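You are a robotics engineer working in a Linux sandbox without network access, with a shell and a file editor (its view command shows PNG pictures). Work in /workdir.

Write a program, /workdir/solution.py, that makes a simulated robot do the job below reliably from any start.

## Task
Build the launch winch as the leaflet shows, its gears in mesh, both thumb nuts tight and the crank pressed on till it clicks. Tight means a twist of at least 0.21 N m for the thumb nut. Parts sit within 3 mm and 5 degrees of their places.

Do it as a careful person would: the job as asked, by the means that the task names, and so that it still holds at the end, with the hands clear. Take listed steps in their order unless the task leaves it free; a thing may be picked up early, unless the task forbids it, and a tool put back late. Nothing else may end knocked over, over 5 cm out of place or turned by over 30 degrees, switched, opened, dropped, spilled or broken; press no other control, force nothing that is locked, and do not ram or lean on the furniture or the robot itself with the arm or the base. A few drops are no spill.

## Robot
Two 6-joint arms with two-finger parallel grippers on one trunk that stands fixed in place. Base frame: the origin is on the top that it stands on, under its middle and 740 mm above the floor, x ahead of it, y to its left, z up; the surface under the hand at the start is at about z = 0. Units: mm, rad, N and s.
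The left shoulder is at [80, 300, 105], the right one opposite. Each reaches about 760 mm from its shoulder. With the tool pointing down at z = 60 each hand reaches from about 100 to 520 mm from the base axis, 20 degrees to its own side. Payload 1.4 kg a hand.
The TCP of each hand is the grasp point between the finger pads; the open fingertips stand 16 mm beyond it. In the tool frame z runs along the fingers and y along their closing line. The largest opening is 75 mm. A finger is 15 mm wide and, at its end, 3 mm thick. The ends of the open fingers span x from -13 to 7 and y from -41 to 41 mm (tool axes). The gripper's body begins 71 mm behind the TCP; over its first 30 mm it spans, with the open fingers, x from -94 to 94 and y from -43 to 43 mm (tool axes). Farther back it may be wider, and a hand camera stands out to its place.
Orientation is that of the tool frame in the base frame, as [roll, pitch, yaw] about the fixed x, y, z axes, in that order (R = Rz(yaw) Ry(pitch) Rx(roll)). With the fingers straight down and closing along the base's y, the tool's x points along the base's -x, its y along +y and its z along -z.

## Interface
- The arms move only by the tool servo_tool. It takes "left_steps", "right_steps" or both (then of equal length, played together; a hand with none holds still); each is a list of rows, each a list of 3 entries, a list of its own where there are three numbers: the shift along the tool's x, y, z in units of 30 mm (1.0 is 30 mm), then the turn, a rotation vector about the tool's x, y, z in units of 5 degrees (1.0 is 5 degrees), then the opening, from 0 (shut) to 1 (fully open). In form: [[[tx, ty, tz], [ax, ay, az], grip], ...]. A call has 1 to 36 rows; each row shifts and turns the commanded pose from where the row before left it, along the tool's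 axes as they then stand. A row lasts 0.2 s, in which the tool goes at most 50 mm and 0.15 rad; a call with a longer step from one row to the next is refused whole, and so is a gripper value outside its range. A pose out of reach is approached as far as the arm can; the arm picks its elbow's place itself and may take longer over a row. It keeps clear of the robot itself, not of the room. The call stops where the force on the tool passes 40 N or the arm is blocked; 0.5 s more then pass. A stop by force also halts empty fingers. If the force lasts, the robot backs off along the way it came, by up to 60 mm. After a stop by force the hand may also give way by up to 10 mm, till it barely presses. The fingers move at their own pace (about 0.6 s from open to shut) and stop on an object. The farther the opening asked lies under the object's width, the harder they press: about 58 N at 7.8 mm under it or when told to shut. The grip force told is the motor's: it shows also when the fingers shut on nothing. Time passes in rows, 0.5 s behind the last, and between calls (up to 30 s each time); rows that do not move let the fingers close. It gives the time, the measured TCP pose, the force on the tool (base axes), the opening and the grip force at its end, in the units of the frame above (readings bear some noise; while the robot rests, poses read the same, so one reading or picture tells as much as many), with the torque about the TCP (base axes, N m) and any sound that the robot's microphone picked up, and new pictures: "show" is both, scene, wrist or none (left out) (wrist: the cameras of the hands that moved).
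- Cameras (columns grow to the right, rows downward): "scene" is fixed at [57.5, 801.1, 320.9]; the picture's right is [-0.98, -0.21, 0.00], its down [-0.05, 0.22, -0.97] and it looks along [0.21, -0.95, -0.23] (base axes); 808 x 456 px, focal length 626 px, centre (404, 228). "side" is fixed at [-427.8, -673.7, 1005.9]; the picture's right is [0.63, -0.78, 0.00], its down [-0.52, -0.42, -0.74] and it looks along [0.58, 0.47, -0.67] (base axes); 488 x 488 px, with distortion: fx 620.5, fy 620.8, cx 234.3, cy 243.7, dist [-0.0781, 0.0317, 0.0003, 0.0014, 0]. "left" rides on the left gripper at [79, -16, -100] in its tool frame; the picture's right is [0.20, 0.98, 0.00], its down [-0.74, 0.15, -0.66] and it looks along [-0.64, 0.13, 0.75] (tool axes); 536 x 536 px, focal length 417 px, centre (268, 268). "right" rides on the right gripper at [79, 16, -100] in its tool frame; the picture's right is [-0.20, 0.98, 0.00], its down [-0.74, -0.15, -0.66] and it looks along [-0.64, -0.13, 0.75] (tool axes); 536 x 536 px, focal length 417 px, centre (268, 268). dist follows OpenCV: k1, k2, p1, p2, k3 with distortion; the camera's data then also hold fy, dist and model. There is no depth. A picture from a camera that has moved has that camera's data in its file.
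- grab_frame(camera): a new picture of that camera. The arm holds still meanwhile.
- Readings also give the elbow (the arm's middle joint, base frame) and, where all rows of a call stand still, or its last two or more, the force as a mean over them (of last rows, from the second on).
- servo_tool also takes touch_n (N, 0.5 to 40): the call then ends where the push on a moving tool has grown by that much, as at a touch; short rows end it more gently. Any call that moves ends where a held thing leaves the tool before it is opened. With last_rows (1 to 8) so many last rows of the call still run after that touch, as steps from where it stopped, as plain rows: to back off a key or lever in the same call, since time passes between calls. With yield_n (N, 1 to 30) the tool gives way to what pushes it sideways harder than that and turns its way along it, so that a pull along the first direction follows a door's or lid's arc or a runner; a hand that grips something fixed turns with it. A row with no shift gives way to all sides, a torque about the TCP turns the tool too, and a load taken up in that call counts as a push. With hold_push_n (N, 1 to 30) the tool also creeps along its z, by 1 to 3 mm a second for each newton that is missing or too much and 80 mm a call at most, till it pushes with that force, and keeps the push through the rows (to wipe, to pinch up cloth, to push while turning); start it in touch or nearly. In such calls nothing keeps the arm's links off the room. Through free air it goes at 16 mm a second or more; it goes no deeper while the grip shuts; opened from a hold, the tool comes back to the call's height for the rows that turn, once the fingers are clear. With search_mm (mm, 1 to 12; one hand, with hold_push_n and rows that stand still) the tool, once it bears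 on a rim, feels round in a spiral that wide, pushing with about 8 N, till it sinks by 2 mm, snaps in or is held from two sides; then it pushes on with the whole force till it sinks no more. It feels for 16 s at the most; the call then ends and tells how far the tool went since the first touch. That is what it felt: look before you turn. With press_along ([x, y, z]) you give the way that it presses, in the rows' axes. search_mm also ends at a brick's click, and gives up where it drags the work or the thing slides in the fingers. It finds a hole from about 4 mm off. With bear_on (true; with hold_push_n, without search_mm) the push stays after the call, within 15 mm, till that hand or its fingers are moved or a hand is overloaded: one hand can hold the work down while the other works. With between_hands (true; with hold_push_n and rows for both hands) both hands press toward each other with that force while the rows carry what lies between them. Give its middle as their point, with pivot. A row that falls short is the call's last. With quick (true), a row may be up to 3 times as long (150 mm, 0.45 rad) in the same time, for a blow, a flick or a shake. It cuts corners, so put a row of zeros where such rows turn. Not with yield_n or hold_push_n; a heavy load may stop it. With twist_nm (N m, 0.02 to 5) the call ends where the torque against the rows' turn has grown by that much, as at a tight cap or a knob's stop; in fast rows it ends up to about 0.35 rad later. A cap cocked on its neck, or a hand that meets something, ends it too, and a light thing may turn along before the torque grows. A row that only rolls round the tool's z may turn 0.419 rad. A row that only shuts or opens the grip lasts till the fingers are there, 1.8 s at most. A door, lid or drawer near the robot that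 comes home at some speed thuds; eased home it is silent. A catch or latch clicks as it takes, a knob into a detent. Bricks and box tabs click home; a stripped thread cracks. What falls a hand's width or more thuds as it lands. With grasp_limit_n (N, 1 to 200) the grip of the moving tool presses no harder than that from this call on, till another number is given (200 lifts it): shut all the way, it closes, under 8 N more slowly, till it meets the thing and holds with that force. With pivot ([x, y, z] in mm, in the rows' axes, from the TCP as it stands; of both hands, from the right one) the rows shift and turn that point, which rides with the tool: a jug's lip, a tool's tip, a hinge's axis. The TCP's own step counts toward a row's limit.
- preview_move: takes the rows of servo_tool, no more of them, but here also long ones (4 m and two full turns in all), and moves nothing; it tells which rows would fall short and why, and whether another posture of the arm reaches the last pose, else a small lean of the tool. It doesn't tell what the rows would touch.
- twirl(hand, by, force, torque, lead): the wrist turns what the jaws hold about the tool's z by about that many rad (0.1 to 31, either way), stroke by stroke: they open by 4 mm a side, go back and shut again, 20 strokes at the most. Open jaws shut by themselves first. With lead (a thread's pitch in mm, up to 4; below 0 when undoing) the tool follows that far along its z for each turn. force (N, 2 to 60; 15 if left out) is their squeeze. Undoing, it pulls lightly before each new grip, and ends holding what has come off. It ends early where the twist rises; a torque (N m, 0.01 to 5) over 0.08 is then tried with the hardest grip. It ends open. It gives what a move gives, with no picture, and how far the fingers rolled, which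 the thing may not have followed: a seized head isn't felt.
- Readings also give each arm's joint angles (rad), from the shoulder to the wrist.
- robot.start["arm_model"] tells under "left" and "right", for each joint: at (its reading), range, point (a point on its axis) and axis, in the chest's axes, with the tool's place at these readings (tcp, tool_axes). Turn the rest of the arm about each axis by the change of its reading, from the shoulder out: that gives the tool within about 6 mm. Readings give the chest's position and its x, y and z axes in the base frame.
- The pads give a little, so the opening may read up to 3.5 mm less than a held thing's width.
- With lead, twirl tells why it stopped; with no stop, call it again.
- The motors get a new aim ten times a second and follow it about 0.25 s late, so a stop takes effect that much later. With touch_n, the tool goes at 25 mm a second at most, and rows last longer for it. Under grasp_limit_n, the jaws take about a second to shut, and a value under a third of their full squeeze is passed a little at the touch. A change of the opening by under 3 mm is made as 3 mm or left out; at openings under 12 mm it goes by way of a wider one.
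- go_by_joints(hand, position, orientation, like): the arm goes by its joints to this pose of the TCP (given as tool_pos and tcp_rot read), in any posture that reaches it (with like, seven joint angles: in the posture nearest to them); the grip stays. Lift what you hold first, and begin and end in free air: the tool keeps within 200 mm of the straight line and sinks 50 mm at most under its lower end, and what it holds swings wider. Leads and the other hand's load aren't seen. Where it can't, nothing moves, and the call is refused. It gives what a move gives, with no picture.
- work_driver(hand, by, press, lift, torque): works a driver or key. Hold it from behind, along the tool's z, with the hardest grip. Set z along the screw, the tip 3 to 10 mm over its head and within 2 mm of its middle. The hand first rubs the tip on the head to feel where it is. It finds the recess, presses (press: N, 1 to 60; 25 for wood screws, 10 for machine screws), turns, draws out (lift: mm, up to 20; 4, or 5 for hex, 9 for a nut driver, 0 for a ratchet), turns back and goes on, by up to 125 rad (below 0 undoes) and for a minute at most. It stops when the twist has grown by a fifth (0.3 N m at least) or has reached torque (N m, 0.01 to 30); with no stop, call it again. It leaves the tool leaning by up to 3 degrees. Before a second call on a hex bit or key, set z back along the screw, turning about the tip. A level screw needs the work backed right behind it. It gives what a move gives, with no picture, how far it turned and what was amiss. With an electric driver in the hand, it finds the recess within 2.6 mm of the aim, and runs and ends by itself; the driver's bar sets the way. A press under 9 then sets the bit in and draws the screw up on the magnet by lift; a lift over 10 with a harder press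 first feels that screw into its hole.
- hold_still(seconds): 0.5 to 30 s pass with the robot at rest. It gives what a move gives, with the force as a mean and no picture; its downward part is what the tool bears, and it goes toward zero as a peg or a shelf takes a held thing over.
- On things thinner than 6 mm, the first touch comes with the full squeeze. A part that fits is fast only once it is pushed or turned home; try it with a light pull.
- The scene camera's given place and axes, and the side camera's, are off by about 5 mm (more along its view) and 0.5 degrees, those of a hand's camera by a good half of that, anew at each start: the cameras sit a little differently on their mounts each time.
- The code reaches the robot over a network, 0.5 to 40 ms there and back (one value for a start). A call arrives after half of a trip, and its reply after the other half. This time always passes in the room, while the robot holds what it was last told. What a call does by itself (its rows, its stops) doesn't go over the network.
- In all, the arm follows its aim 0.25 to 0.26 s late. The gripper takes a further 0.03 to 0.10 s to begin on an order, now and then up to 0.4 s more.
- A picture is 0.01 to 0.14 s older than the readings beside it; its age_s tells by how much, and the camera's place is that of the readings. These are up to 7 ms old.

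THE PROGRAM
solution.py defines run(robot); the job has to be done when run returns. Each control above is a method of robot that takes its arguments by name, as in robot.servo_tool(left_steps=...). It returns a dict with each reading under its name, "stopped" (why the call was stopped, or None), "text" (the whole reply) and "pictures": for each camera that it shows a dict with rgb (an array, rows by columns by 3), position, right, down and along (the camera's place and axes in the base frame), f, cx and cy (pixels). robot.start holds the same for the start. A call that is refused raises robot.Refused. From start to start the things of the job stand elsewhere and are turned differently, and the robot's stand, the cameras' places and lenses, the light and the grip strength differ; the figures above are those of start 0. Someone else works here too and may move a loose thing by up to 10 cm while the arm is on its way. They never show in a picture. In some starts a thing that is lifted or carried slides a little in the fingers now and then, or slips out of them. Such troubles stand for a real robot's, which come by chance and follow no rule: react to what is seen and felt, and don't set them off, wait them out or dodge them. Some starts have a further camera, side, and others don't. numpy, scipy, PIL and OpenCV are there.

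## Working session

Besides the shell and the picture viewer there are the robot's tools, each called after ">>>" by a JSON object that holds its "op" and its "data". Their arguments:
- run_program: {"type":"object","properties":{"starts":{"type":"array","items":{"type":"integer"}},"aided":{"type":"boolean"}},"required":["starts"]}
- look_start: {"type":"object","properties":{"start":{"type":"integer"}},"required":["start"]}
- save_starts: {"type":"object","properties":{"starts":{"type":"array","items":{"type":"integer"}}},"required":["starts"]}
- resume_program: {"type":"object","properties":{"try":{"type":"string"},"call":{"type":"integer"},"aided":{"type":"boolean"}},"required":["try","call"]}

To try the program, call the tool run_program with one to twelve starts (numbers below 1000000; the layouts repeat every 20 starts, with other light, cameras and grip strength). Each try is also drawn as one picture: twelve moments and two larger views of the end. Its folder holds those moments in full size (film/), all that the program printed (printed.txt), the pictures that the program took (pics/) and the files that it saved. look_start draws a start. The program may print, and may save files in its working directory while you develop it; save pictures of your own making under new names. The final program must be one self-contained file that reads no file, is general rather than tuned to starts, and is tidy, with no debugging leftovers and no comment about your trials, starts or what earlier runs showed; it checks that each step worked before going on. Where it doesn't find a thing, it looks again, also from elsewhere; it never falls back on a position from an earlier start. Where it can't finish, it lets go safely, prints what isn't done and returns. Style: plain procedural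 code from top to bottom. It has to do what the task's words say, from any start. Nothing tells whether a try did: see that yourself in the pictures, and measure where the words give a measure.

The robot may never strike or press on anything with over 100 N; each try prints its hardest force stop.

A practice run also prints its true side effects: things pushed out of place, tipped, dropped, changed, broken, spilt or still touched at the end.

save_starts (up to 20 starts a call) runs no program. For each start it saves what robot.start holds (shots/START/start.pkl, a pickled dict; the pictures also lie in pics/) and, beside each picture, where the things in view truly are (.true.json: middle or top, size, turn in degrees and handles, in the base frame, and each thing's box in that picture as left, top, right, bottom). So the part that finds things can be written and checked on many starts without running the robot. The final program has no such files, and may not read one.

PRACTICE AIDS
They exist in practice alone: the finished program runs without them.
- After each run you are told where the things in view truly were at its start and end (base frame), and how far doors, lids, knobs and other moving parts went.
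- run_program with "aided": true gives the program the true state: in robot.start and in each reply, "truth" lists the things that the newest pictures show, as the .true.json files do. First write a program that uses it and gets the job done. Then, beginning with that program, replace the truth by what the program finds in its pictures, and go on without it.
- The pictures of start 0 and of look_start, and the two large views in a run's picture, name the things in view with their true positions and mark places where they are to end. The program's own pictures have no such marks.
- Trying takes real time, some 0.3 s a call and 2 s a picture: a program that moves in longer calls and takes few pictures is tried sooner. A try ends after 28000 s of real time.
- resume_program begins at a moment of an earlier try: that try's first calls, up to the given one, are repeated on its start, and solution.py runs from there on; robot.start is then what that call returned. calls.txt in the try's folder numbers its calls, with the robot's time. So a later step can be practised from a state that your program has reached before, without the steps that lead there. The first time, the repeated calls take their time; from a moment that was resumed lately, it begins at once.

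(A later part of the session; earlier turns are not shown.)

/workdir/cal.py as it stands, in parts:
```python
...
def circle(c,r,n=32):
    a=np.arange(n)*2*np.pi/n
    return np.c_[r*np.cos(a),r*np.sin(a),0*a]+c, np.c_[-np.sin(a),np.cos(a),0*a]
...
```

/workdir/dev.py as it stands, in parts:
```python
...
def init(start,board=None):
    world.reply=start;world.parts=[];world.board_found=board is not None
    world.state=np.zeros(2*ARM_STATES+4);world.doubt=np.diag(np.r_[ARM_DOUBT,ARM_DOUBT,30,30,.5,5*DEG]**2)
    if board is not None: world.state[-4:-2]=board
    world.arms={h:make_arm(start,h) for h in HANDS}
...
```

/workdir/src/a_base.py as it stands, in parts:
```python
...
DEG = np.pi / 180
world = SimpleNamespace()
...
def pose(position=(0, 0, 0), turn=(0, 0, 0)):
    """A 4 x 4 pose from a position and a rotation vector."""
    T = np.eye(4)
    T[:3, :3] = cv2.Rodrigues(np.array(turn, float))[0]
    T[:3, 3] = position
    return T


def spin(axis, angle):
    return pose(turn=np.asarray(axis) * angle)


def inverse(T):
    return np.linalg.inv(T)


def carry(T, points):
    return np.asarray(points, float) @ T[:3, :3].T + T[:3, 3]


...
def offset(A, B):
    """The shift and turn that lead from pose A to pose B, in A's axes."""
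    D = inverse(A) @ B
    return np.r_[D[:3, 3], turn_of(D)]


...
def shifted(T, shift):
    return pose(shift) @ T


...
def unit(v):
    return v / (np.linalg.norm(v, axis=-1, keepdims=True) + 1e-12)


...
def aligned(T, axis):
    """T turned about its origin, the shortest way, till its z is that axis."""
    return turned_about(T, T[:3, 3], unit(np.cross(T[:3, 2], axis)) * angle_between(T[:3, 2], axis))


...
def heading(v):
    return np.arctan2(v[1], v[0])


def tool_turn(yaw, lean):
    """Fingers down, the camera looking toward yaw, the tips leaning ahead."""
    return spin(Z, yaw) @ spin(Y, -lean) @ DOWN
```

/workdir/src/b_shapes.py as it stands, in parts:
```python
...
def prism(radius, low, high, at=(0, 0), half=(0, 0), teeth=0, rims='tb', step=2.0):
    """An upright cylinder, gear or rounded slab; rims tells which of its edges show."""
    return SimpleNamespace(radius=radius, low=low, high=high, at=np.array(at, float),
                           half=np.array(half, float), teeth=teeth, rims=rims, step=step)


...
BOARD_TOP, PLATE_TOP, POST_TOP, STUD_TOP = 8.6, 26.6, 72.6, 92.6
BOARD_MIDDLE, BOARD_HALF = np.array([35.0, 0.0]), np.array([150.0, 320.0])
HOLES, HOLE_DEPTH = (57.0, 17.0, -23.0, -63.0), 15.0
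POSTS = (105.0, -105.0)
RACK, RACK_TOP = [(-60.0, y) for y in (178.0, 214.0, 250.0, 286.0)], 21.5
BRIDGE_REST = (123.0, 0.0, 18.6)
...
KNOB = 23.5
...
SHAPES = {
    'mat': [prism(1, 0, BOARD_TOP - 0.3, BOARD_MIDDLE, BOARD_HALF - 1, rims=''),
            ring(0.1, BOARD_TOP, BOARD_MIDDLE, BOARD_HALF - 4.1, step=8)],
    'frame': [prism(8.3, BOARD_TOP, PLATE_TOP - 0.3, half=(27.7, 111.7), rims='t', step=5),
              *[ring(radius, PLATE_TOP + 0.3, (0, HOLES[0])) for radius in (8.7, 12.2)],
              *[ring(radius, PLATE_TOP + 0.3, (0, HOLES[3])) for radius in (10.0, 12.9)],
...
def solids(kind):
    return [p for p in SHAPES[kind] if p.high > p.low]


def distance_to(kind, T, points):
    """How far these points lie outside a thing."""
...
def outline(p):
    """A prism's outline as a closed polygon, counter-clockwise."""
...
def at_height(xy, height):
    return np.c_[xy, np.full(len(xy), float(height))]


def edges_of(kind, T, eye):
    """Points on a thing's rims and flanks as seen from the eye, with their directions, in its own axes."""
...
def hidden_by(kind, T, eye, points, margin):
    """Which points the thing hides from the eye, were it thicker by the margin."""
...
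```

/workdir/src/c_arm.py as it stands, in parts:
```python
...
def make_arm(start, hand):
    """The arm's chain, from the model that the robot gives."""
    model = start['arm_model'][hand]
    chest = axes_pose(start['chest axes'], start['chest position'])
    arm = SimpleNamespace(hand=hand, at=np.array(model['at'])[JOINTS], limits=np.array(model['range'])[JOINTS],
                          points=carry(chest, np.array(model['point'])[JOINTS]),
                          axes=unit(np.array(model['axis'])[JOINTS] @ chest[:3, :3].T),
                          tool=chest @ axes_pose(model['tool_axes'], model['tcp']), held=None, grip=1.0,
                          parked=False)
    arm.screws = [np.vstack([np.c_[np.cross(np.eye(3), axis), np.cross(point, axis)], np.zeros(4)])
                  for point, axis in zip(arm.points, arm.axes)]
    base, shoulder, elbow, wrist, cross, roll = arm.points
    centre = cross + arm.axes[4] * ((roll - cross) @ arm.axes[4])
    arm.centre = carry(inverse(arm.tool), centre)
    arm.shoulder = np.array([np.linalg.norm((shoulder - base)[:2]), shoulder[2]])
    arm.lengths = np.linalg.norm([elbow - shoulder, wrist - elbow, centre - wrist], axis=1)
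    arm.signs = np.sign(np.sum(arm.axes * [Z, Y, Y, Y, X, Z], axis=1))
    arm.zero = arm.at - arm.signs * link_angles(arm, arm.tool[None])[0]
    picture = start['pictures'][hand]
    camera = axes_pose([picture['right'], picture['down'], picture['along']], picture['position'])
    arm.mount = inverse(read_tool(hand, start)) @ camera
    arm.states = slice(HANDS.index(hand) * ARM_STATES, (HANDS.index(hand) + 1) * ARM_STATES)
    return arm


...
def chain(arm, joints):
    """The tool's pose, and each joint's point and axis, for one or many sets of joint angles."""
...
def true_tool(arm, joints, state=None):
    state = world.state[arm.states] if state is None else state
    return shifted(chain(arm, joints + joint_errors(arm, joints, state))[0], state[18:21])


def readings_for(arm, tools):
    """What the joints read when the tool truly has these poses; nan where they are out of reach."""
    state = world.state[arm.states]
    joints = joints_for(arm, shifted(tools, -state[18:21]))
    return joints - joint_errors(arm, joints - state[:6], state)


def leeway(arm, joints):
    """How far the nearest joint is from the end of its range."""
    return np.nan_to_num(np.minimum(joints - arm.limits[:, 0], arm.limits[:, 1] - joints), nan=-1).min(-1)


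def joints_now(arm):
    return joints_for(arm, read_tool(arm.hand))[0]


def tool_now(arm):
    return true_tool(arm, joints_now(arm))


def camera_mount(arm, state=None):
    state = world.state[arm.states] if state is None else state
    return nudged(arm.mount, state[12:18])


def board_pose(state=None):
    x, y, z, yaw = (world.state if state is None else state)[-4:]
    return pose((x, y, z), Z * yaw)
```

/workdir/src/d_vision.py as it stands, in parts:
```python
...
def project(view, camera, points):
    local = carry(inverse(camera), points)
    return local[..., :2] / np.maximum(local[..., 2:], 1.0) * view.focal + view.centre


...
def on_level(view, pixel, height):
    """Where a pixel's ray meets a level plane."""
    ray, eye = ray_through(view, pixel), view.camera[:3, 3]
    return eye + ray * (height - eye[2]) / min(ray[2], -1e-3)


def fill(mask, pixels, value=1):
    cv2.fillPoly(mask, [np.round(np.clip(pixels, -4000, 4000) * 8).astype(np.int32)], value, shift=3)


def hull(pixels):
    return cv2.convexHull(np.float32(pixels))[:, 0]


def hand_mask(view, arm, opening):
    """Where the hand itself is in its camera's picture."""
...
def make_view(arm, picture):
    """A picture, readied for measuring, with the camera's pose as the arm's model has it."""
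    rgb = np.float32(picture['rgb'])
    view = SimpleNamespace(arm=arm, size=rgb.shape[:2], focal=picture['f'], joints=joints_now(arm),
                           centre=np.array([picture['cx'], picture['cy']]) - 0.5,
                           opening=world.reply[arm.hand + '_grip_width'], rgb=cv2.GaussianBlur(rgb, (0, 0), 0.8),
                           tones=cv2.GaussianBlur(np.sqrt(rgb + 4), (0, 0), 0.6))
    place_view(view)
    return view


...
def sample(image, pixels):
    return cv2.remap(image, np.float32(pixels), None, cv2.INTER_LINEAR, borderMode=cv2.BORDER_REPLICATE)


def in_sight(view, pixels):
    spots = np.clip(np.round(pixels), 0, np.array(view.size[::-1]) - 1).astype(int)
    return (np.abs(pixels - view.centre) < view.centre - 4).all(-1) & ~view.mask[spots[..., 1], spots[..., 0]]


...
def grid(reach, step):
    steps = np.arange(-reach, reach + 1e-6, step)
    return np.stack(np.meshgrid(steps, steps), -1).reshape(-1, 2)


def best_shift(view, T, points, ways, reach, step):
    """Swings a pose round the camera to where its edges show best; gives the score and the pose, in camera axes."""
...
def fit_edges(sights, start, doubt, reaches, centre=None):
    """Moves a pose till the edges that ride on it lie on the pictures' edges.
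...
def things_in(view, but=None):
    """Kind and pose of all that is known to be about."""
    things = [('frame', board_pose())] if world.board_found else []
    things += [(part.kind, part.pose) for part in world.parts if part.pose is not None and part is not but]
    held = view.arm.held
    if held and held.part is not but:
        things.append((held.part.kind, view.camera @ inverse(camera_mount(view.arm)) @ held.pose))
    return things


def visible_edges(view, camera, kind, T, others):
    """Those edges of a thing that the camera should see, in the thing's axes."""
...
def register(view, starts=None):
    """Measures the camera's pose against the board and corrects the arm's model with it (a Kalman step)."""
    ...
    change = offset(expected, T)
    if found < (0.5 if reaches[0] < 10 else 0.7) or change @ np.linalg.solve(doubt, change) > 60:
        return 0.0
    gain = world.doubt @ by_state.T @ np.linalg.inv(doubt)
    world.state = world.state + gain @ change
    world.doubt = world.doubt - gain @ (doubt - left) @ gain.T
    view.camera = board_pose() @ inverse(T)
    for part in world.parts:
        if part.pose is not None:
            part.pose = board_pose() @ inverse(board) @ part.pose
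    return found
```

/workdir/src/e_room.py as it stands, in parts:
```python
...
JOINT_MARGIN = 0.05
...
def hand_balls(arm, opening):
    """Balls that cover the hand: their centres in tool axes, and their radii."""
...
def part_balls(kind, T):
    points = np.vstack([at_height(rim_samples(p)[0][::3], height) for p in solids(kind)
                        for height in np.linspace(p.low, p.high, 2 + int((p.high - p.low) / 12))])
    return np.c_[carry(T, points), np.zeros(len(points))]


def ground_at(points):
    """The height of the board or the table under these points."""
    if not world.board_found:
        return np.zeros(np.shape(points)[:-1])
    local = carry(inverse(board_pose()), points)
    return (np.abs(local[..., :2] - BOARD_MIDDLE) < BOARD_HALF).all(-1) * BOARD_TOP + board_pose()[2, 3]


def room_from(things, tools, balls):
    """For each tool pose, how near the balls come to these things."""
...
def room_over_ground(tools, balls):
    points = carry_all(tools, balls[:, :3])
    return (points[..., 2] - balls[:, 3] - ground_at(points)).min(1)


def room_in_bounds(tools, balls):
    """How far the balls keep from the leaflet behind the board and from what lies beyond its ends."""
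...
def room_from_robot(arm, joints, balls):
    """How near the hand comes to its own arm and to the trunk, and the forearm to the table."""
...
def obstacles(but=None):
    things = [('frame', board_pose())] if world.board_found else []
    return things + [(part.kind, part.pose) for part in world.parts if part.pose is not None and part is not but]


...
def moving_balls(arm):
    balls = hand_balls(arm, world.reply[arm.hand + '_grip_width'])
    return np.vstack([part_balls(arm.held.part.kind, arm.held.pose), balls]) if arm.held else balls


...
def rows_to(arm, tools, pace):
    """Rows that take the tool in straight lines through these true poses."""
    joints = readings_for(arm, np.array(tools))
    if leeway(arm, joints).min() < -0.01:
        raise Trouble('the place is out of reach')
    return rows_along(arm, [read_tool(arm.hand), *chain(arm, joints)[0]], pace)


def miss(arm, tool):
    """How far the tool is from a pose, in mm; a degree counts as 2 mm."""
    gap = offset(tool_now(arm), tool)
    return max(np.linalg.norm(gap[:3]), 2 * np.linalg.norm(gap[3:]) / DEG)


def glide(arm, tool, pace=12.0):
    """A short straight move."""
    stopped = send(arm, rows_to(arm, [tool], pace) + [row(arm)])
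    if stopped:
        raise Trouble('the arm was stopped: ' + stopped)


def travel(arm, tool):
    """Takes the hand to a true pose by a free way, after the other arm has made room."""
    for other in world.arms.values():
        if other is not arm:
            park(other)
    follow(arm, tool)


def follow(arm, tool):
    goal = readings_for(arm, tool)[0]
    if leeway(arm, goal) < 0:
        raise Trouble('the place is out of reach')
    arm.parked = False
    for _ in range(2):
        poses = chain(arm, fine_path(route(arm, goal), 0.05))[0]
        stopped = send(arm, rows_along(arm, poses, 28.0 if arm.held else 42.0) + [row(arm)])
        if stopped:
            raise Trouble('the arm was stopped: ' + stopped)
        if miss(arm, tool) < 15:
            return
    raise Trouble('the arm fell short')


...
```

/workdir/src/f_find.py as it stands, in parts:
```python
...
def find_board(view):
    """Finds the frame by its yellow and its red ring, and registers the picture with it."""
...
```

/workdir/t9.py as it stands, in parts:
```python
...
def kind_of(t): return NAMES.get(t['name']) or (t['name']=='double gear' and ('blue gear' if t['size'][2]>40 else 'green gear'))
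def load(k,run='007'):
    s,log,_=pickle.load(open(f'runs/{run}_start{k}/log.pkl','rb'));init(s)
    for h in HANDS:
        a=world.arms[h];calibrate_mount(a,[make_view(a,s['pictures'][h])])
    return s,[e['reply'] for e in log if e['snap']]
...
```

View /workdir/v/a.png

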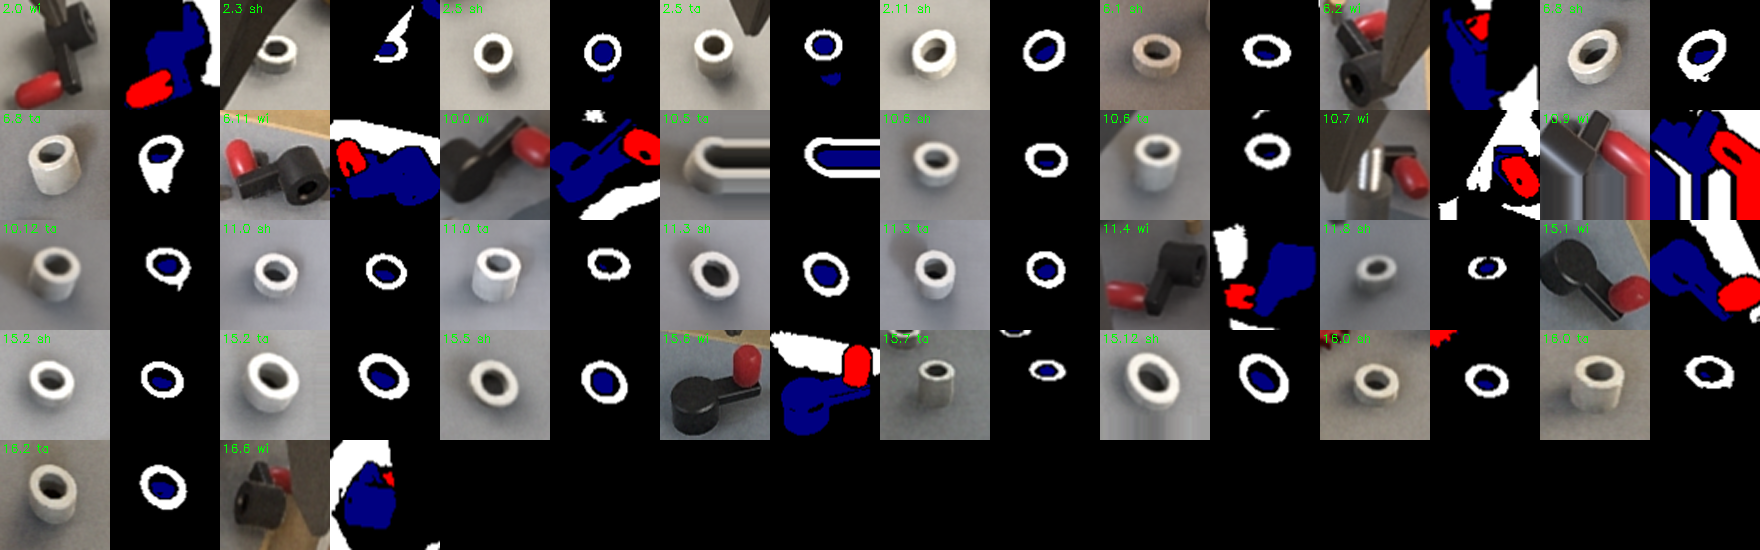

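```bash
cd /workdir && export OMP_NUM_THREADS=1 && cat > src/g_parts.py <<'E'
# ---------------------------------------------------------------- finding the parts

# The parts that a blob of each colour may belong to, and the blob's least and greatest area in square mm.
BLOBS = {'orange': (('bridge',), 900, 9000), 'blue': (('blue gear',), 400, 4500),
         'green': (('green gear',), 400, 4500), 'red': (('drum', 'crank'), 50, 4500),
         'yellow': (('nut', 'pinion'), 150, 2600), 'white': (('short spacer', 'tall spacer'), 50, 750)}
COLOUR = {kind: colour for colour, (kinds, _, _) in BLOBS.items() for kind in kinds}
# The tilts, in degrees, at which a part may lie other than upright.
TILTS = {'axle': (90,), 'pinion': (98,), 'short spacer': (90, 30), 'tall spacer': (90, 30), 'bridge': (180,),
         'blue gear': (15, 121, 180), 'green gear': (15, 128, 180), 'drum': (15, 120, 180), 'nut': (18, 48, 90, 180)}
SURE, LIKELY = 0.82, 0.58


def balance_white(view):
    """Takes the mat's colour in a registered picture as this camera's grey."""
    spots = carry(board_pose(), at_height(grid(1, 0.04) * (BOARD_HALF - 12) + BOARD_MIDDLE, BOARD_TOP))
    pixels = project(view, view.camera, spots)
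    pixels = pixels[in_sight(view, pixels) & (distance_to('frame', board_pose(), spots) > 25)]
    if len(pixels) > 80:
        view.arm.grey = np.median(np.log(sample(view.rgb, pixels[None])[0] + 8), axis=0)


def paints(view):
    """Which pixels have each of the parts' colours."""
    red, green, blue = np.moveaxis(np.float32(np.log(view.rgb + 8) - view.arm.grey), 2, 0)
    warm, lime = red - green, green - blue
    light = cv2.morphologyEx(blue, cv2.MORPH_TOPHAT, np.ones((33, 33), np.uint8))
    masks = dict(blue=(warm < -0.3) & (lime < -0.35), green=(warm < -0.35) & (lime > 0.18),
                 red=(warm > 0.65) & (lime < 0.4), orange=(warm > 0.45) & (lime > 0.55),
                 yellow=(warm < 0.5) & (warm > -0.1) & (lime > 0.68),
                 white=(light > 0.25) & (blue > 0) & (np.abs(warm) < 0.13) & (np.abs(lime) < 0.2),
                 black=(green < -0.7) & (np.abs(warm) < 0.3) & (np.abs(lime) < 0.35))
    return {colour: mask & ~view.mask for colour, mask in masks.items()}


def silhouette(view, kind, T):
    mask = np.zeros(view.size, np.uint8)
    for p in solids(kind):
        points = carry(T, np.vstack([at_height(outline(p)[::2], height) for height in (p.low, p.high)]))
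        if carry(inverse(view.camera), points)[:, 2].min() > 10:
            fill(mask, hull(project(view, view.camera, points)))
    return mask > 0


def grown(mask, by):
    return cv2.dilate(np.uint8(mask), np.ones((2 * by + 1, 2 * by + 1), np.uint8)) > 0


def robot_mask(view):
    """Where the trunk, the arms' feet and the other arm are in a picture."""
    balls = [(*point, 60) for point in np.linspace((0, 0, 10), (-150, 0, 450), 12)]
    for arm in world.arms.values():
        tool, links, _ = chain(arm, joints_now(arm))
        corners = [links[0] * [1, 1, 0], *links[1:3 if arm is view.arm else None]]
        balls += [(*point, 48) for a, b in zip(corners, corners[1:]) for point in np.linspace(a, b, 8)]
        if arm is not view.arm:
            balls += [(*carry(tool, ball[:3]), ball[3] + 12) for ball in moving_balls(arm)[::3]]
    mask = np.zeros(view.size, np.uint8)
    for *point, radius in balls:
        depth = carry(inverse(view.camera), point)[2]
        if depth > 1.5 * radius:
            cv2.circle(mask, np.int32(project(view, view.camera, point)).tolist(), int(radius * view.focal / depth), 1, -1)
    return mask > 0


def colour_match(view, kind, T, hidden):
    """The share of a part that has its colour, less the share of its surroundings that has it."""
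    if kind not in COLOUR:
        return 1.0
    shape, paint = silhouette(view, kind, T), view.paints[COLOUR[kind]]
    halo = grown(shape, 5) & ~grown(shape, 2)
    if kind == 'crank':
        paint = paint | view.paints['black'] & shape
    inside, outside = ((paint & area & ~hidden).sum() / max((area & ~hidden).sum(), 20) for area in (shape, halo))
    if COLOUR[kind] == 'white':
        points = part_balls(kind, T)[:, :3]
        top = 0.8 * points[points[:, 2] > points[:, 2].max() - 3] + 0.2 * carry(T, middle_of(kind))
        top[:, 2] += 0.1 * np.ptp(points[:, 2])
        inside = sample(np.float32(paint), project(view, view.camera, top)[None]).mean()
    return inside - 2 * outside


def middle_of(kind):
    return np.array([0, 0, max(p.high for p in solids(kind)) / 2])


def place_of(part):
    return carry(part.pose, middle_of(part.kind))


def is_level(T):
    return abs(T[2, 2]) > 0.999


def laid(view, kind, T):
    """The pose slid along the line of sight till the part rests on what is under it."""
    ray = unit(carry(T, middle_of(kind)) - view.camera[:3, 3])
    points = part_balls(kind, T)[:, :3]
    slides = np.arange(-80.0, 120.0, 4.0)
    for _ in range(2):
        moved = points + slides[:, None, None] * ray
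        first = slides[np.argmax((moved[..., 2] - support_at(kind, moved)).min(1) < 0.5)]
        slides = first + np.arange(-4.0, 0.1, 0.25)
    return shifted(T, first * ray)


def support_at(kind, points):
    """The height of what may bear a part at these points."""
    x, y, _ = np.moveaxis(np.abs(carry(inverse(board_pose()), points) - (BRIDGE_REST if kind == 'bridge' else 0)), -1, 0)
    if kind == 'bridge':
        return ground_at(points) + (x < 20) * (y < 90) * (BRIDGE_REST[2] - BOARD_TOP)
    return ground_at(points) + (x < 35) * (y < 119) * (PLATE_TOP - BOARD_TOP)


def rests(kind):
    """The ways in which a part may lie, in lots, the likeliest lot first."""
    step = 15 if kind in ('crank', 'bridge', 'pinion', 'axle') else 30
    headings = [spin(Z, yaw) for yaw in np.arange(0, 360, step) * DEG]
    if kind == 'crank':
        return [[turn @ spin(Y, 12 * DEG) @ spin(X, roll * DEG) for turn in headings for roll in (92, -92)] + headings,
                [turn @ spin(Y, -40 * DEG) @ spin(X, np.pi) for turn in headings]]
    level = headings if kind == 'bridge' else headings[:1]
    return [level, [turn @ spin(Y, tilt * DEG) for tilt in TILTS[kind] for turn in (headings if tilt < 180 else level)]]


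def guesses_at(view, kind, turns, pixel):
    """A part in each of these orientations, on the ground where its colour lies at this pixel."""
    poses = []
    for turn in turns:
        anchor = np.array([KNOB, 0, 29]) if kind == 'crank' else middle_of(kind)
        anchor = anchor * (0.6 if teeth_of(kind) else 1.8 if COLOUR.get(kind) == 'white' and is_level(turn) else 1)
        spot = on_level(view, pixel, BOARD_TOP + carry(turn, anchor)[2] - part_balls(kind, turn)[:, 2].min())
        poses.append(laid(view, kind, pose(spot) @ turn @ pose(-anchor)))
    return poses


def in_own_axes(T, spread):
    """The covariance, in a pose's own axes, for shifts and turns of this spread along the base's."""
    R = np.kron(np.eye(2), T[:3, :3])
    return R.T @ np.diag(np.square(spread)) @ R


def teeth_of(kind):
    return [p.teeth for p in SHAPES[kind] if p.teeth]


def matched(view, kind, poses, others, reach):
    """These poses, each shifted to where its edges show best; the best first."""
    trials = []
    for T in poses:
        points, ways = visible_edges(view, view.camera, kind, T, others)
        if len(points) > 12:
            score, moved = best_shift(view, inverse(view.camera) @ T, points, ways, reach, max(1.0, reach / 6))
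            trials.append((score, shifted(T, carry(view.camera @ moved, middle_of(kind)) - carry(T, middle_of(kind)))))
    return [T for _, T in sorted(trials, key=lambda trial: -trial[0])]


def fit_part(view, kind, T, doubt, others, centre=None):
    """Fits a part's edges, trying each way that its teeth may stand. Gives its pose and the share of edges found."""
    def sights(at):
        return [(view, view.camera, *visible_edges(view, view.camera, kind, at, others))]

    teeth = teeth_of(kind)
    rounds = [np.arange(-2, 3) / 5 / teeth[0], np.arange(-3, 4) / 28][:len(teeth)] if teeth else [np.zeros(1)]
    centre, found = T if centre is None else centre, 0.0
    for turns, reach, reaches in zip(rounds, (2, 0), ((4, 3, 2, 2), (2, 2))):
        for start in matched(view, kind, [T @ spin(Z, 2 * np.pi * turn) for turn in turns], others, reach)[:1]:
            turn = spin(Z, offset(centre, start)[5] if teeth else 0)
            R = np.kron(np.eye(2), turn[:3, :3])
            centre, doubt = centre @ turn, R.T @ doubt @ R
            T, _, found = fit_edges(sights, start, doubt, reaches, centre)
    return T, found


def fit_lying(view, kind, poses, others, hidden, reach):
    """The best of these guesses for a part on the ground, fitted: its merit, kind and pose."""
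    fits = [(0.0, kind, None)]
    for T in matched(view, kind, poses, others, reach)[:3]:
        for _ in range(1 if is_level(T) else 2):
            tilt = 0.3 * DEG if is_level(T) else 8 * DEG
            lying = laid(view, kind, aligned(T, np.sign(T[2, 2]) * Z) if is_level(T) else T)
            T, found = fit_part(view, kind, lying, in_own_axes(lying, (4, 4, 1.5, tilt, tilt, 8 * DEG)), others)
        lifted = abs(carry(T, middle_of(kind))[2] - carry(laid(view, kind, T), middle_of(kind))[2])
        off_colour = max(0.65 - colour_match(view, kind, T, hidden), 0)
        fits.append((found - 0.8 * off_colour - 0.02 * min(lifted, 6) - 0.04 * (T[2, 2] < 0.999), kind, T))
    return max(fits, key=lambda fit: fit[0])


def fit_blob(view, kinds, blob, others, hidden):
    """The part that best explains a blob of colour: its merit, kind and pose."""
    pixel = np.argwhere(blob).mean(0)[::-1]
    reach = 6 * view.focal / np.linalg.norm(on_level(view, pixel, 20) - view.camera[:3, 3])
    known = [part for part in world.parts if not part.fixed and (silhouette(view, part.kind, part.pose) & blob).any()]
    whole = not (grown(blob, 2) & view.mask).any() and not blob[[0, -1]].any() and not blob[:, [0, -1]].any()
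    fits = []
    for lot in (None, 0, 1)[:3 if whole else 2]:
        for kind in kinds:
            poses = ([part.pose for part in known if part.kind == kind] if lot is None
                     else guesses_at(view, kind, rests(kind)[lot], pixel))
            fits.append(fit_lying(view, kind, poses, others, hidden, reach))
        best = max(fits, key=lambda fit: fit[0])
        if best[0] > (SURE if whole else LIKELY) and (lot is not None or COLOUR[kinds[0]] != 'white'):
            break
    return best


def blobs_of(view, colour, taken):
    """The blobs of a colour that are of a part's size, near enough, and not explained yet."""
    kinds, least, most = BLOBS[colour]
    paint = cv2.morphologyEx(np.uint8(view.paints[colour]), cv2.MORPH_CLOSE, np.ones((3, 3), np.uint8))
    count, labels, stats, pixels = cv2.connectedComponentsWithStats(paint)
    for label in np.argsort(-stats[1:, cv2.CC_STAT_AREA]) + 1:
        spot = on_level(view, pixels[label], 20)
        away, size = spot - view.camera[:3, 3], stats[label, cv2.CC_STAT_AREA]
        area = size * ((away @ view.camera[:3, 2]) / view.focal) ** 2 * (unit(away) @ view.camera[:3, 2])
        if size > 40 and least < area < most and np.linalg.norm(away) < 450 and taken[labels == label].mean() < 0.6:
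            if room_in_bounds(np.eye(4)[None], np.r_[spot, 0][None])[0] > -25:
                yield labels == label, area


def note_part(view, merit, kind, T):
    """Enters a find in the list of parts, unless it was seen better before."""
    find = SimpleNamespace(kind=kind, pose=T, fixed=False, merit=merit, view=view.number)
    find.distance = np.linalg.norm(place_of(find) - view.camera[:3, 3])
    same = [part for part in world.parts if not part.fixed and COLOUR.get(part.kind) == COLOUR.get(kind)
            and np.linalg.norm(place_of(part) - place_of(find)) < (60 if kind == 'bridge' else 18)]
    if not same:
        world.parts.append(find)
    elif find.distance < 240 or find.merit - find.distance / 1000 > same[0].merit - same[0].distance / 1000:
        vars(same[0]).update(vars(find))
    else:
        same[0].view = view.number


def plainly_shown(view, part):
    """Whether a part's place is in the picture, near, and not hidden."""
    points = part_balls(part.kind, part.pose)[:, :3]
    shown = in_sight(view, project(view, view.camera, points))
    for kind, T in things_in(view, but=part):
        shown &= ~hidden_by(kind, T, view.camera[:3, 3], points, 1.0)
    return shown.mean() > (0.4 if part.kind == 'bridge' else 0.8) and np.linalg.norm(place_of(part) - view.camera[:3, 3]) < 330


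def see_parts(view):
    """Brings the list of loose parts up to date with a picture."""
    view.paints = paints(view)
    plate = prism(8.3, 0, 0, half=(10, 80))
    taken = robot_mask(view)
    for colour, (kinds, _, _) in BLOBS.items():
        loose = [part for part in world.parts if not part.fixed and part.kind in kinds]
        others = [(kind, T) for kind, T in things_in(view) if not any(T is part.pose for part in loose)]
        hidden = view.mask.copy()
        for kind, T in others:
            hidden |= grown(silhouette(view, kind, T), 2) if kind != 'frame' else frame_marks(view)
        explained = taken | hidden
        for blob, area in blobs_of(view, colour, explained):
            fitting = [kind for kind in kinds if colour != 'red' or (kind == 'drum') == (area > 450)]
            merit, kind, T = fit_blob(view, fitting, blob, others, hidden)
            if merit > LIKELY:
                note_part(view, merit, kind, T)
                explained |= grown(silhouette(view, kind, T), 3)
        for part in loose:
            if part.view != view.number and plainly_shown(view, part) and colour_match(view, part.kind, part.pose, hidden) < 0.15:
                world.parts.remove(part)


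def frame_marks(view):
    """Where the frame's rings and posts are in a picture."""
    mask = np.zeros(view.size, np.uint8)
    marks = [prism(15, PLATE_TOP, PLATE_TOP, (0, y)) for y in HOLES[::3]] + [prism(9, PLATE_TOP, STUD_TOP, (0, y)) for y in POSTS]
    for p in marks:
        points = carry(board_pose(), np.vstack([at_height(outline(p), height) for height in (p.low, p.high)]))
        if carry(inverse(view.camera), points)[:, 2].min() > 10:
            fill(mask, hull(project(view, view.camera, points)))
    return mask > 0
E
python3 - <<'E'
s=open('/workdir/src/d_vision.py').read()
s=s.replace('''    things += [(part.kind, part.pose) for part in world.parts if part.pose is not None and part is not but]
    held = view.arm.held
    if held and held.part is not but:
        things.append((held.part.kind, view.camera @ inverse(camera_mount(view.arm)) @ held.pose))
    return things
''','''    things += [(part.kind, part.pose) for part in world.parts if part is not but]
    held = view.arm.held
    if held and held is not but:
        things.append((held.kind, view.camera @ inverse(camera_mount(view.arm)) @ held.pose))
    return things
''')
s=s.replace('''        if part.pose is not None:
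            part.pose = board_pose() @ inverse(board) @ part.pose
''','''        part.pose = board_pose() @ inverse(board) @ part.pose
''')
s=s.replace('''    view = SimpleNamespace(arm=arm, size''','''    world.pictures += 1
    view = SimpleNamespace(arm=arm, number=world.pictures, size''')
open('/workdir/src/d_vision.py','w').write(s)
s=open('/workdir/src/e_room.py').read()
s=s.replace("for part in world.parts if part.pose is not None and part is not but]","for part in world.parts if part is not but]").replace("arm.held.part.kind","arm.held.kind")
open('/workdir/src/e_room.py','w').write(s)
s=open('/workdir/src/c_arm.py').read()
s=s.replace("parked=False)","parked=False, grey=None)")
open('/workdir/src/c_arm.py','w').write(s)
s=open('/workdir/dev.py').read()
s=s.replace("world.parts=[];","world.parts=[];world.pictures=0;")
open('/workdir/dev.py','w').write(s)
E
sed -i '/plate = prism(8.3, 0, 0/d' src/g_parts.py
cat > t11.py <<'E'
from t9 import *
import dev
def truths(R):
    D={}
    for r in R:
        for t in r['truth']:D[(t['name'],tuple(t['centre']))]=t
    return list(D.values())
def show(p,TT,fr):
    c=carry(inverse(board_pose()),place_of(p))+fr
    tt=min([t for t in TT if kind_of(t)],key=lambda t:np.linalg.norm(t['centre']-c));d=np.linalg.norm(tt['centre']-c)
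    ok=kind_of(tt)==p.kind and d<22;tl=np.arccos(p.pose[2,2])/DEG
    return '%s%s %.2f d%.0f%s'%('' if ok else '!!',p.kind[:5],p.merit,d,' t%.0f/%d'%(tl,tt['tilt']) if max(tl,tt['tilt'])>3 else '')
if __name__=='__main__':
  for k in map(int,sys.argv[1:]):
    s,R=load(k);TT=truths(R);fr=np.array([t for t in TT if t['name']=='winch frame'][0]['centre'])*[1,1,0]
    ims=[];t=time.time();log=[]
    for i,r in enumerate(R):
        world.reply=r;h=list(r['pictures'])[0];v=make_view(world.arms[h],r['pictures'][h])
        f=world.board_found and register(v) or 2*find_board(v)
        if f and not world.parts:
            mk=lambda kd,T:SimpleNamespace(kind=kd,pose=board_pose()@T,fixed=False,merit=.6,view=0,distance=500)
            world.parts=[mk('bridge',pose(BRIDGE_REST))]+[mk('axle',pose((*a,8.6))) for a in RACK[:3]]
        if f:balance_white(v)
        if v.arm.grey is None:continue
        before=list(world.parts);see_parts(v)
        log+=['%d:%s'%(i,show(p,TT,fr)) for p in world.parts if p.view==v.number and show(p,TT,fr)[0]=='!']+['%d:gone %s'%(i,show(p,TT,fr)) for p in before if not any(p is q for q in world.parts)]
    print(k,'%.0fs'%(time.time()-t),' | '.join(show(p,TT,fr) for p in world.parts if p.kind!='axle'));print('   ',*log,sep='; ')
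E
(python3 t11.py 2 6 10 > /tmp/o1 2>&1 &  python3 t11.py 11 15 16 > /tmp/o2 2>&1; wait; cat /tmp/o1 /tmp/o2 | cut -c1-630)
```

```text
2 11s bridg 0.85 d2 | crank 0.82 d10 t93/91 | nut 0.93 d1 | pinio 0.89 d1 | drum 0.86 d3 | short 0.94 d1 | blue  0.94 d2 | !!short 0.92 d7 | nut 0.89 d1
   ; 5:!!short 0.92 d7
6 14s bridg 0.77 d2 | nut 0.81 d1 | short 0.98 d1 | green 0.89 d1 | !!crank 0.61 d34 t91/91 | nut 0.88 d2 t54/56 | blue  0.96 d2 | tall  0.98 d0 | crank 0.84 d10 t92/91
   ; 2:!!crank 0.61 d34 t91/91
10 14s bridg 0.92 d1 | drum 0.92 d3 | crank 0.75 d9 t89/91 | nut 0.93 d1 | green 0.92 d2 | blue  0.84 d2 | nut 0.81 d5 t14/14 | tall  0.98 d1 | short 0.94 d1
   
11 15s bridg 0.83 d2 | drum 0.90 d3 | nut 0.88 d2 | nut 0.98 d1 | tall  0.93 d1 | short 0.95 d1 | crank 0.78 d9 t92/91 | pinio 0.89 d2 | green 0.80 d1 | blue  0.90 d2 t16/17
   
15 14s bridg 0.91 d2 | nut 0.91 d1 | tall  0.92 d2 | short 0.98 d2 | green 0.94 d2 | crank 0.91 d9 | blue  0.62 d1 t20/19 | drum 0.90 d3 | nut 0.93 d1 | pinio 0.88 d2 | !!tall  0.67 d56 t92/0
   ; 8:!!tall  0.67 d56 t92/0
16 9s bridg 0.83 d1 | blue  0.92 d2 | drum 0.92 d3 | nut 0.96 d1 | short 0.94 d1 | tall  0.92 d1 | green 0.85 d2 | crank 0.63 d11 t93/91 | pinio 0.86 d3 | nut 0.90 d2 t20/0 | nut 0.61 d18
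   
```

```bash
cd /workdir && export OMP_NUM_THREADS=1 && python3 - <<'E'
s=open('src/g_parts.py').read()
s=s.replace('''            if part.view != view.number and plainly_shown(view, part) and colour_match(view, part.kind, part.pose, hidden) < 0.15:
                world.parts.remove(part)
''','''            if part.view != view.number and plainly_shown(view, part):
                nearer = np.linalg.norm(place_of(part) - view.camera[:3, 3]) < part.distance
                if colour_match(view, part.kind, part.pose, hidden) < 0.15 or nearer and part.merit < 0.7:
                    forget(part)
''')
s=s.replace('''def plainly_shown(''','''def forget(part):
    world.parts = [other for other in world.parts if other is not part]


def plainly_shown(''')
s=s.replace('''    find = SimpleNamespace(kind=kind, pose=T, fixed=False, merit=merit, view=view.number)
    find.distance = np.linalg.norm(place_of(find) - view.camera[:3, 3])
''','''    find = new_part(kind, T, merit, view.number, np.linalg.norm(carry(T, middle_of(kind)) - view.camera[:3, 3]))
''')
s=s.replace('''def note_part(''','''def new_part(kind, T, merit=LIKELY, view=0, distance=500.0):
    """A loose part, with how well, in which picture and from how far it was seen."""
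    return SimpleNamespace(kind=kind, pose=T, fixed=False, merit=merit, view=view, distance=distance)


def note_part(''')
s+='''

def stands_at(view, kind, T, others, tilt=2 * DEG):
    """Fits a part that should stand at this pose, held at its foot. Gives its pose and its merit."""
    T, found = fit_part(view, kind, T, np.diag(np.r_[0.6, 0.6, 1.5, tilt, tilt, 8 * DEG] ** 2), others)
    return T, found - 0.8 * max(0.5 - colour_match(view, kind, T, covered_by(view, others)), 0)


def see_axles(view):
    """Checks the holes of the rack for axles."""
    for at in RACK:
        T = board_pose() @ pose((*at, BOARD_TOP))
        there = [part for part in world.parts if part.kind == 'axle' and np.linalg.norm(part.pose[:3, 3] - T[:3, 3]) < 8]
        part = there[0] if there else new_part('axle', T)
        distance = np.linalg.norm(place_of(part) - view.camera[:3, 3])
        others = things_in(view, but=part)
        shown, every = visible_edges(view, view.camera, 'axle', T, others)[0], edges_of('axle', T, view.camera[:3, 3])[0]
        if distance < 300 and len(shown) > 0.4 * len(every):
            T, merit = stands_at(view, 'axle', T, others)
            if merit > 0.7:
                note_part(view, merit, 'axle', T)
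            elif merit < 0.4:
                forget(part)
'''
s=s.replace('''        hidden = view.mask.copy()
        for kind, T in others:
            hidden |= grown(silhouette(view, kind, T), 2) if kind != 'frame' else frame_marks(view)
''','''        hidden = covered_by(view, others) | frame_marks(view)
''')
s=s.replace('''def robot_mask(view):''','''def covered_by(view, things):
    return np.any([view.mask] + [grown(silhouette(view, kind, T), 2) for kind, T in things if kind != 'frame'], axis=0)


def robot_mask(view):''')
s=s.replace('''    view.paints = paints(view)
    taken =''','''    taken =''')
open('src/g_parts.py','w').write(s)

s=open('src/c_arm.py').read()
s=s.replace("parked=False, grey=None)","parked=False, grey=None, slip=np.eye(4))")
s=s.replace('''    return true_tool(arm, joints_now(arm))
''','''    """The tool's true pose: the model's, and what the last picture showed it to be off by."""
    return arm.slip @ true_tool(arm, joints_now(arm))
''')
open('src/c_arm.py','w').write(s)
s=open('src/e_room.py').read()
s=s.replace("    joints = readings_for(arm, np.array(tools))\n    if leeway(arm, joints).min() < -0.01","    joints = readings_for(arm, inverse(arm.slip) @ np.array(tools))\n    if leeway(arm, joints).min() < -0.01")
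s=s.replace("    arm.parked = False\n","    arm.parked, arm.slip = False, np.eye(4)\n")
s=s.replace('''def travel(arm, tool):''','''def settle(arm, tool, within=0.4, pace=12.0):
    """A short straight move, repeated till the readings show the tool to be there."""
    for _ in range(5):
        glide(arm, tool, pace)
        if miss(arm, tool) < within:
            break


def travel(arm, tool):''')
open('src/e_room.py','w').write(s)
E
cat > src/i_plan.py <<'E'
# ---------------------------------------------------------------- planning a carry

# How each part may be taken: its width there, the spot on it, how far beyond the TCP that spot lies,
# and the hand's possible headings in the part's axes.
ANY_WAY = np.arange(0, 360, 15) * DEG
GRIPS = {
    'axle': [(10, (0, 0, 52), 5, ANY_WAY), (10, (0, 0, 58), 12, ANY_WAY)],
    'pinion': [(15.8, (0, 0, 50), 5, ANY_WAY), (10, (0, 0, 75), 11, ANY_WAY)],
    'short spacer': [(18, (0, 0, 5.5), 11.5, ANY_WAY), (18, (0, 0, 7), 12.5, ANY_WAY)],
    'tall spacer': [(18, (0, 0, 11), 8, ANY_WAY), (18, (0, 0, 13), 11.5, ANY_WAY)],
    'blue gear': [(16, (0, 0, 33), 5, ANY_WAY), (16, (0, 0, 38), 9, ANY_WAY)],
    'green gear': [(16, (0, 0, 28), 7.5, ANY_WAY), (16, (0, 0, 31), 10, ANY_WAY)],
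    'drum': [(38.2, (0, 0, 25.6), 7, ANY_WAY), (38.2, (0, 0, 25.6), 10, ANY_WAY)],
    'bridge': [(26, (0, 0, 4), 8, np.array([90, -90]) * DEG), (26, (0, 0, 4), 11, np.array([90, -90]) * DEG)],
    'nut': [(27, (0, 0, 9.4), 9.5, ANY_WAY), (27, (0, 0, 10.5), 12, ANY_WAY)],
    'crank': [(21, (0, 0, 12), 8, np.array([0, 180]) * DEG), (12.8, (KNOB, 0, 30), 11, ANY_WAY)],
}
LEANS = (8, 0, 16, -8, 24, -16, 32, -24, 40, -32, 48, -40, 56, -48, 64, -56)
GAP = 7.0


def make_goal(T, entry, headings=ANY_WAY, leans=LEANS, swing=(0,)):
    """Where a part is to go, how far above that it starts to engage, and how it may be turned and held there."""
    return SimpleNamespace(at=inverse(board_pose()) @ T, entry=entry, headings=headings, leans=leans, swing=swing)


def goal_pose(goal):
    return board_pose() @ goal.at


def plain_pose(part):
    """A part's pose without the turn about its own axis, where that doesn't matter for a grasp."""
    if part.kind in ('bridge', 'crank') or part.pose[2, 2] < -0.9:
        return part.pose
    return aligned(pose(part.pose[:3, 3]), part.pose[:3, 2])


def way_out(tools):
    """The direction nearest to straight up in which the open fingers can leave a part."""
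    closing = tools[..., :3, 1]
    return unit(Z - closing * closing[..., 2:])


def moved_out(tools, distance):
    tools = tools.copy()
    tools[..., :3, 3] += distance * way_out(tools)
    return tools


def awkwardness(arm, stages, opening, things):
    """A cost for each of many tool poses, taken through these stages; inf where out of reach or blocked."""
    balls = hand_balls(arm, opening)
    tips, rest = balls[balls[:, 2] > 8], balls[balls[:, 2] <= 8]
    joints = [readings_for(arm, tools) for tools in stages]
    slack = np.min([leeway(arm, each) for each in joints], axis=0)
    costs = np.where(slack > JOINT_MARGIN, 0.15 / np.maximum(slack, 0.01), np.inf)
    room = np.full(len(costs), 30.0)
    for tools, each in zip(stages, joints):
        live = np.isfinite(costs)
        if live.any():
            at = tools[live]
            room[live] = np.min([room[live], room_from(things, at, rest), room_over_ground(at, rest),
                                 room_in_bounds(at, rest) + 8, room_from_robot(arm, each[live], balls) + 5], axis=0)
            touching = np.minimum(room_from(things, at, tips), room_over_ground(at, tips)) < 0.2
            costs[np.flatnonzero(live)[touching | (room[live] < 2.5)]] = np.inf
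    return costs + 6 / np.maximum(room, 1)


def best_place(arm, in_hand, width, goal, things):
    """The cost and the part's pose for the best way to bring it, held like this, to its goal."""
    seats = np.array([goal_pose(goal) @ spin(Z, angle) for angle in goal.headings])
    tools = seats @ inverse(in_hand)
    stages = [shifted(tools, rise * Z) for rise in np.linspace(0, goal.entry + 16, 2 + int(goal.entry / 20))]
    stages += [seats @ spin(Z, angle) @ inverse(in_hand) for angle in goal.swing if angle]
    costs = awkwardness(arm, stages, width + GAP, things)
    lens = SimpleNamespace(**vars(arm.lens))
    lens.mask = hand_mask(lens, arm, width)
    marks = carry(board_pose(), edges_of('frame', np.eye(4), 500 * Z)[0][::4])
    for i in np.flatnonzero(np.isfinite(costs)):
        camera = shifted(tools[i], goal.entry * Z) @ camera_mount(arm)
        near = np.linalg.norm(marks - camera[:3, 3], axis=1) < 300
        costs[i] += 20 / (10 + (in_sight(lens, project(lens, camera, marks)) & near).sum())
    return costs.min(), seats[costs.argmin()]


def best_carry(part, goal, arms=None):
    """The easiest way for one hand to take a part to its goal, or None."""
    things, plain, best = obstacles(but=part), plain_pose(part), None
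    options = [(abs(lean - LEANS[0]) / 16 + 0.7 * rank, lean, grip)
               for lean in goal.leans for rank, grip in enumerate(GRIPS[part.kind])]
    for base, lean, (width, spot, beyond, headings) in sorted(options, key=lambda option: option[0]):
        if best and best.cost < base + 1.2:
            break
        grasps = np.array([pose(spot) @ tool_turn(yaw, lean * DEG) @ pose(-beyond * Z) for yaw in headings])
        for arm in arms or world.arms.values():
            fitting = grasps[room_from([(part.kind, np.eye(4))], grasps, hand_balls(arm, width + 3)) > 0.5]
            tools = plain @ fitting
            costs = awkwardness(arm, [moved_out(tools, rise) for rise in (0, 18, 40)], width + 2 * GAP, things)
            costs += base + 3 * np.abs(tools[:, 2, 1]) + 0.1 * np.abs(heading((tool_now(arm)[:3, :3].T @ tools[:, :3, :3])[:, :, 0].T))
            for i in np.argsort(costs)[:4 if part.kind in ('crank', 'bridge') else 1]:
                if costs[i] < (best.cost if best else np.inf):
                    cost = costs[i] + best_place(arm, inverse(fitting[i]), width, goal, things)[0]
                    if cost < (best.cost if best else np.inf):
                        best = SimpleNamespace(cost=cost, arm=arm, grasp=fitting[i], width=width, beyond=beyond)
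    return best


def free_spots(part):
    """Upright poses on the mat where a part has room round it."""
    things = obstacles(but=part)
    spots = np.array([board_pose() @ pose((*xy, BOARD_TOP)) for xy in BOARD_MIDDLE + grid(300, 20)
                      if (np.abs(xy - BOARD_MIDDLE) < BOARD_HALF - 45).all()])
    girth = max(p.radius for p in solids(part.kind))
    return spots[room_from(things, spots, np.array([[0, 0, 8, girth], [0, 0, 40, girth]])) > 28]


def best_relay(part, goal):
    """A carry to a free spot from where the part can go on to its goal, and that spot; or None."""
    def reach(T):
        return np.array([np.linalg.norm((T[:3, 3] - arm.points[0])[:2]) for arm in world.arms.values()])

    def stretch(spot):
        both = [np.maximum(reach(spot), reach(end)).min() + 0.3 * np.abs(reach(spot) - 300)[reach(end).argmin()]
                for end in (part.pose, goal_pose(goal))]
        return sum(both) + 0.1 * np.linalg.norm(spot[:3, 3] - part.pose[:3, 3])

    tried = []
    for spot in sorted(free_spots(part), key=stretch):
        if len(tried) < 8 and all(np.linalg.norm(spot[:3, 3] - other[:3, 3]) > 50 for other in tried):
            tried.append(spot)
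            stop = make_goal(spot, 0)
            plan = best_carry(new_part(part.kind, spot), goal) and best_carry(part, stop)
            if plan:
                return plan, stop
    return None
E
cat > t12.py <<'E'
from t9 import *
import dev
def scene(k):
    start=pickle.load(open(f'shots/{k}/start.pkl','rb'));init(start)
    D={}
    for f in glob.glob(f'shots/{k}/pics/*.true.json'):
        j=json.load(open(f));j=j if isinstance(j,list) else j.get('things',j)
        for t in j:D[(t['name'],tuple(t.get('centre',t.get('middle',()))))]=t
    TT=list(D.values());fr=[t for t in TT if t['name']=='winch frame'][0]['centre']
    world.state[-4:-2]=fr[:2];world.board_found=True
    for a in world.arms.values():
        v=make_view(a,start['pictures'][a.hand]);a.lens=SimpleNamespace(size=v.size,focal=v.focal,centre=v.centre,mask=v.mask)
    for t in TT:
        kd=kind_of(t)
        if not kd:continue
        c=np.array(t['centre'],float);T=pose((*c[:2],0),Z*t['yaw']*DEG)
        if kd=='crank' and t['tilt']>45:T=T@spin(Y,12*DEG)@spin(X,np.pi/2)@pose((-9,0,-19))
        elif kd=='bridge':T=pose((*c[:2],10))
        else:T=T@spin(Y,t['tilt']*DEG)
        P=part_balls(kd,T)[:,:3];T=shifted(T,Z*((10 if kd=='bridge' else 0)-(P[:,2]-ground_at(P)).min()))
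        world.parts.append(new_part(kd,T))
    return fr
if __name__=='__main__':
  for k in map(int,sys.argv[1:]):
    fr=scene(k);t=time.time();out=[]
    B=board_pose()
    steps=[('axle',HOLES[i],11.6,15) for i in(1,2,3)]+[('pinion',57,11.6,15),('short spacer',-23,26.6,55),('tall spacer',-63,26.6,55),('blue gear',17,26.6,55),('green gear',-23,35.6,46),('drum',-63,44.6,37),('bridge',0,72.6,23),('nut',105,80.6,12),('nut',-105,80.6,12),('crank',57,83,13)]
    for kd,y,z,e in steps:
        g=make_goal(B@pose((0,y,z)),e)
        if kd=='bridge':g.headings=[0]
        if kd=='nut':g.leans=(0,);g.swing=np.array([-50,50])*DEG
        P=sorted([p for p in world.parts if p.kind==kd and not p.fixed],key=lambda p:np.linalg.norm(p.pose[:3,3]-goal_pose(g)[:3,3]))
        if not P:out.append(kd[:5]+'?');continue
        p=P[0];pl=best_carry(p,g);tag=''
        if not pl:
            r=best_relay(p,g);tag='RELAY';pl=r and r[0]
        out.append('%s %s'%(kd[:5],tag)+('%s%.0f/%.1f'%(pl.arm.hand[0],np.arcsin(-pl.grasp[2,0])/DEG,pl.cost) if pl else 'FAIL'))
        p.pose=goal_pose(g);p.fixed=True
    print(k,fr[:2],'%.0fs'%(time.time()-t),' | '.join(out))
E
(python3 t12.py 0 1 2 3 4 5 6 7 8 9 > /tmp/o1 2>&1 &  python3 t12.py 10 11 12 13 14 15 16 17 18 19 > /tmp/o2 2>&1; wait; cat /tmp/o1 /tmp/o2 | cut -c1-630)
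```

```text
0 [285.0, -60.0] 7s axle l8/1.8 | axle l16/2.3 | axle l16/2.5 | pinio l8/1.8 | short r8/2.4 | tall ? | blue  r8/2.3 | green l16/2.7 | drum r8/1.7 | bridg r8/2.4 | nut l-0/3.2 | nut r-0/2.9 | crank RELAYFAIL
1 [285.0, -160.0] 6s axle r8/1.8 | axle r8/2.1 | axle r8/2.0 | pinio r8/2.1 | short r8/2.5 | tall  r8/2.4 | blue  r8/2.2 | green r24/3.0 | drum r8/1.7 | bridg r8/2.3 | nut r-0/3.3 | nut r-0/2.7 | crank RELAYFAIL
2 [285.0, -160.0] 6s axle r8/1.8 | axle r8/2.1 | axle r8/2.1 | pinio r8/1.9 | short r8/2.5 | tall  r8/2.4 | blue  r8/2.2 | green l32/3.5 | drum r8/1.8 | bridg r8/2.3 | nut r-0/4.4 | nut r-0/2.7 | crank RELAYFAIL
3 [285.0, -160.0] 7s axle r8/1.8 | axle r8/2.1 | axle r8/2.0 | pinio r16/2.2 | short r8/2.5 | tall  r8/2.4 | blue  r8/2.2 | green r24/3.0 | drum r8/1.8 | bridg r8/2.3 | nut r-0/3.2 | nut r-0/2.7 | crank RELAYFAIL
4 [285.0, -60.0] 7s axle l8/1.8 | axle l16/2.3 | axle l16/2.5 | pinio r24/2.5 | short r8/2.4 | tall  r8/2.4 | blue  r8/2.3 | green l16/2.7 | drum r8/1.7 | bridg r8/2.4 | nut l-0/3.8 | nut r-0/2.8 | crank RELAYFAIL
5 [285.0, -60.0] 8s axle l8/1.8 | axle l16/2.3 | axle l16/2.5 | pinio l8/1.8 | short r8/2.4 | tall  r8/2.4 | blue  r8/2.3 | green l16/2.7 | drum r8/1.7 | bridg r8/2.4 | nut l-0/3.8 | nut r-0/3.0 | crank RELAYFAIL
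6 [285.0, 140.0] 6s axle l8/1.8 | axle l8/2.0 | axle l8/1.7 | pinio l8/1.7 | short l8/2.6 | tall  l8/2.7 | blue  r24/3.2 | green l8/2.2 | drum l8/2.0 | bridg l8/2.2 | nut l-0/2.8 | nut RELAYr40/4.9 | crank RELAYFAIL
7 [285.0, -260.0] 6s axle r8/1.7 | axle r8/1.9 | axle r8/1.7 | pinio r8/1.7 | short r8/2.6 | tall  r8/2.6 | blue  r16/2.6 | green r16/2.7 | drum r8/2.0 | bridg r8/2.4 | nut r-0/3.1 | nut r-0/2.8 | crank RELAYFAIL
8 [285.0, -160.0] 7s axle r8/1.8 | axle r8/2.1 | axle r8/2.0 | pinio l16/2.2 | short r8/2.5 | tall  r8/2.4 | blue  r8/2.2 | green r24/3.0 | drum r8/1.9 | bridg r8/2.3 | nut r-0/3.1 | nut r-0/3.1 | crank RELAYFAIL
9 [285.0, -160.0] 7s axle r8/1.8 | axle r8/2.1 | axle r8/2.0 | pinio r8/2.0 | short r8/2.6 | tall  r8/2.4 | blue  r8/2.2 | green? | drum r8/1.7 | bridg r8/2.3 | nut r-0/3.2 | nut r-0/2.7 | crank RELAYFAIL
Traceback (most recent call last):
  File "/workdir/t12.py", line 25, in <module>
    fr=scene(k);t=time.time();out=[]
  File "/workdir/t12.py", line 9, in scene
    TT=list(D.values());fr=[t for t in TT if t['name']=='winch frame'][0]['centre']
                           ~~~~~~~~~~~~~~~~~~~~~~~~~~~~~~~~~~~~~~~~~~~^^^
IndexError: list index out of range
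```

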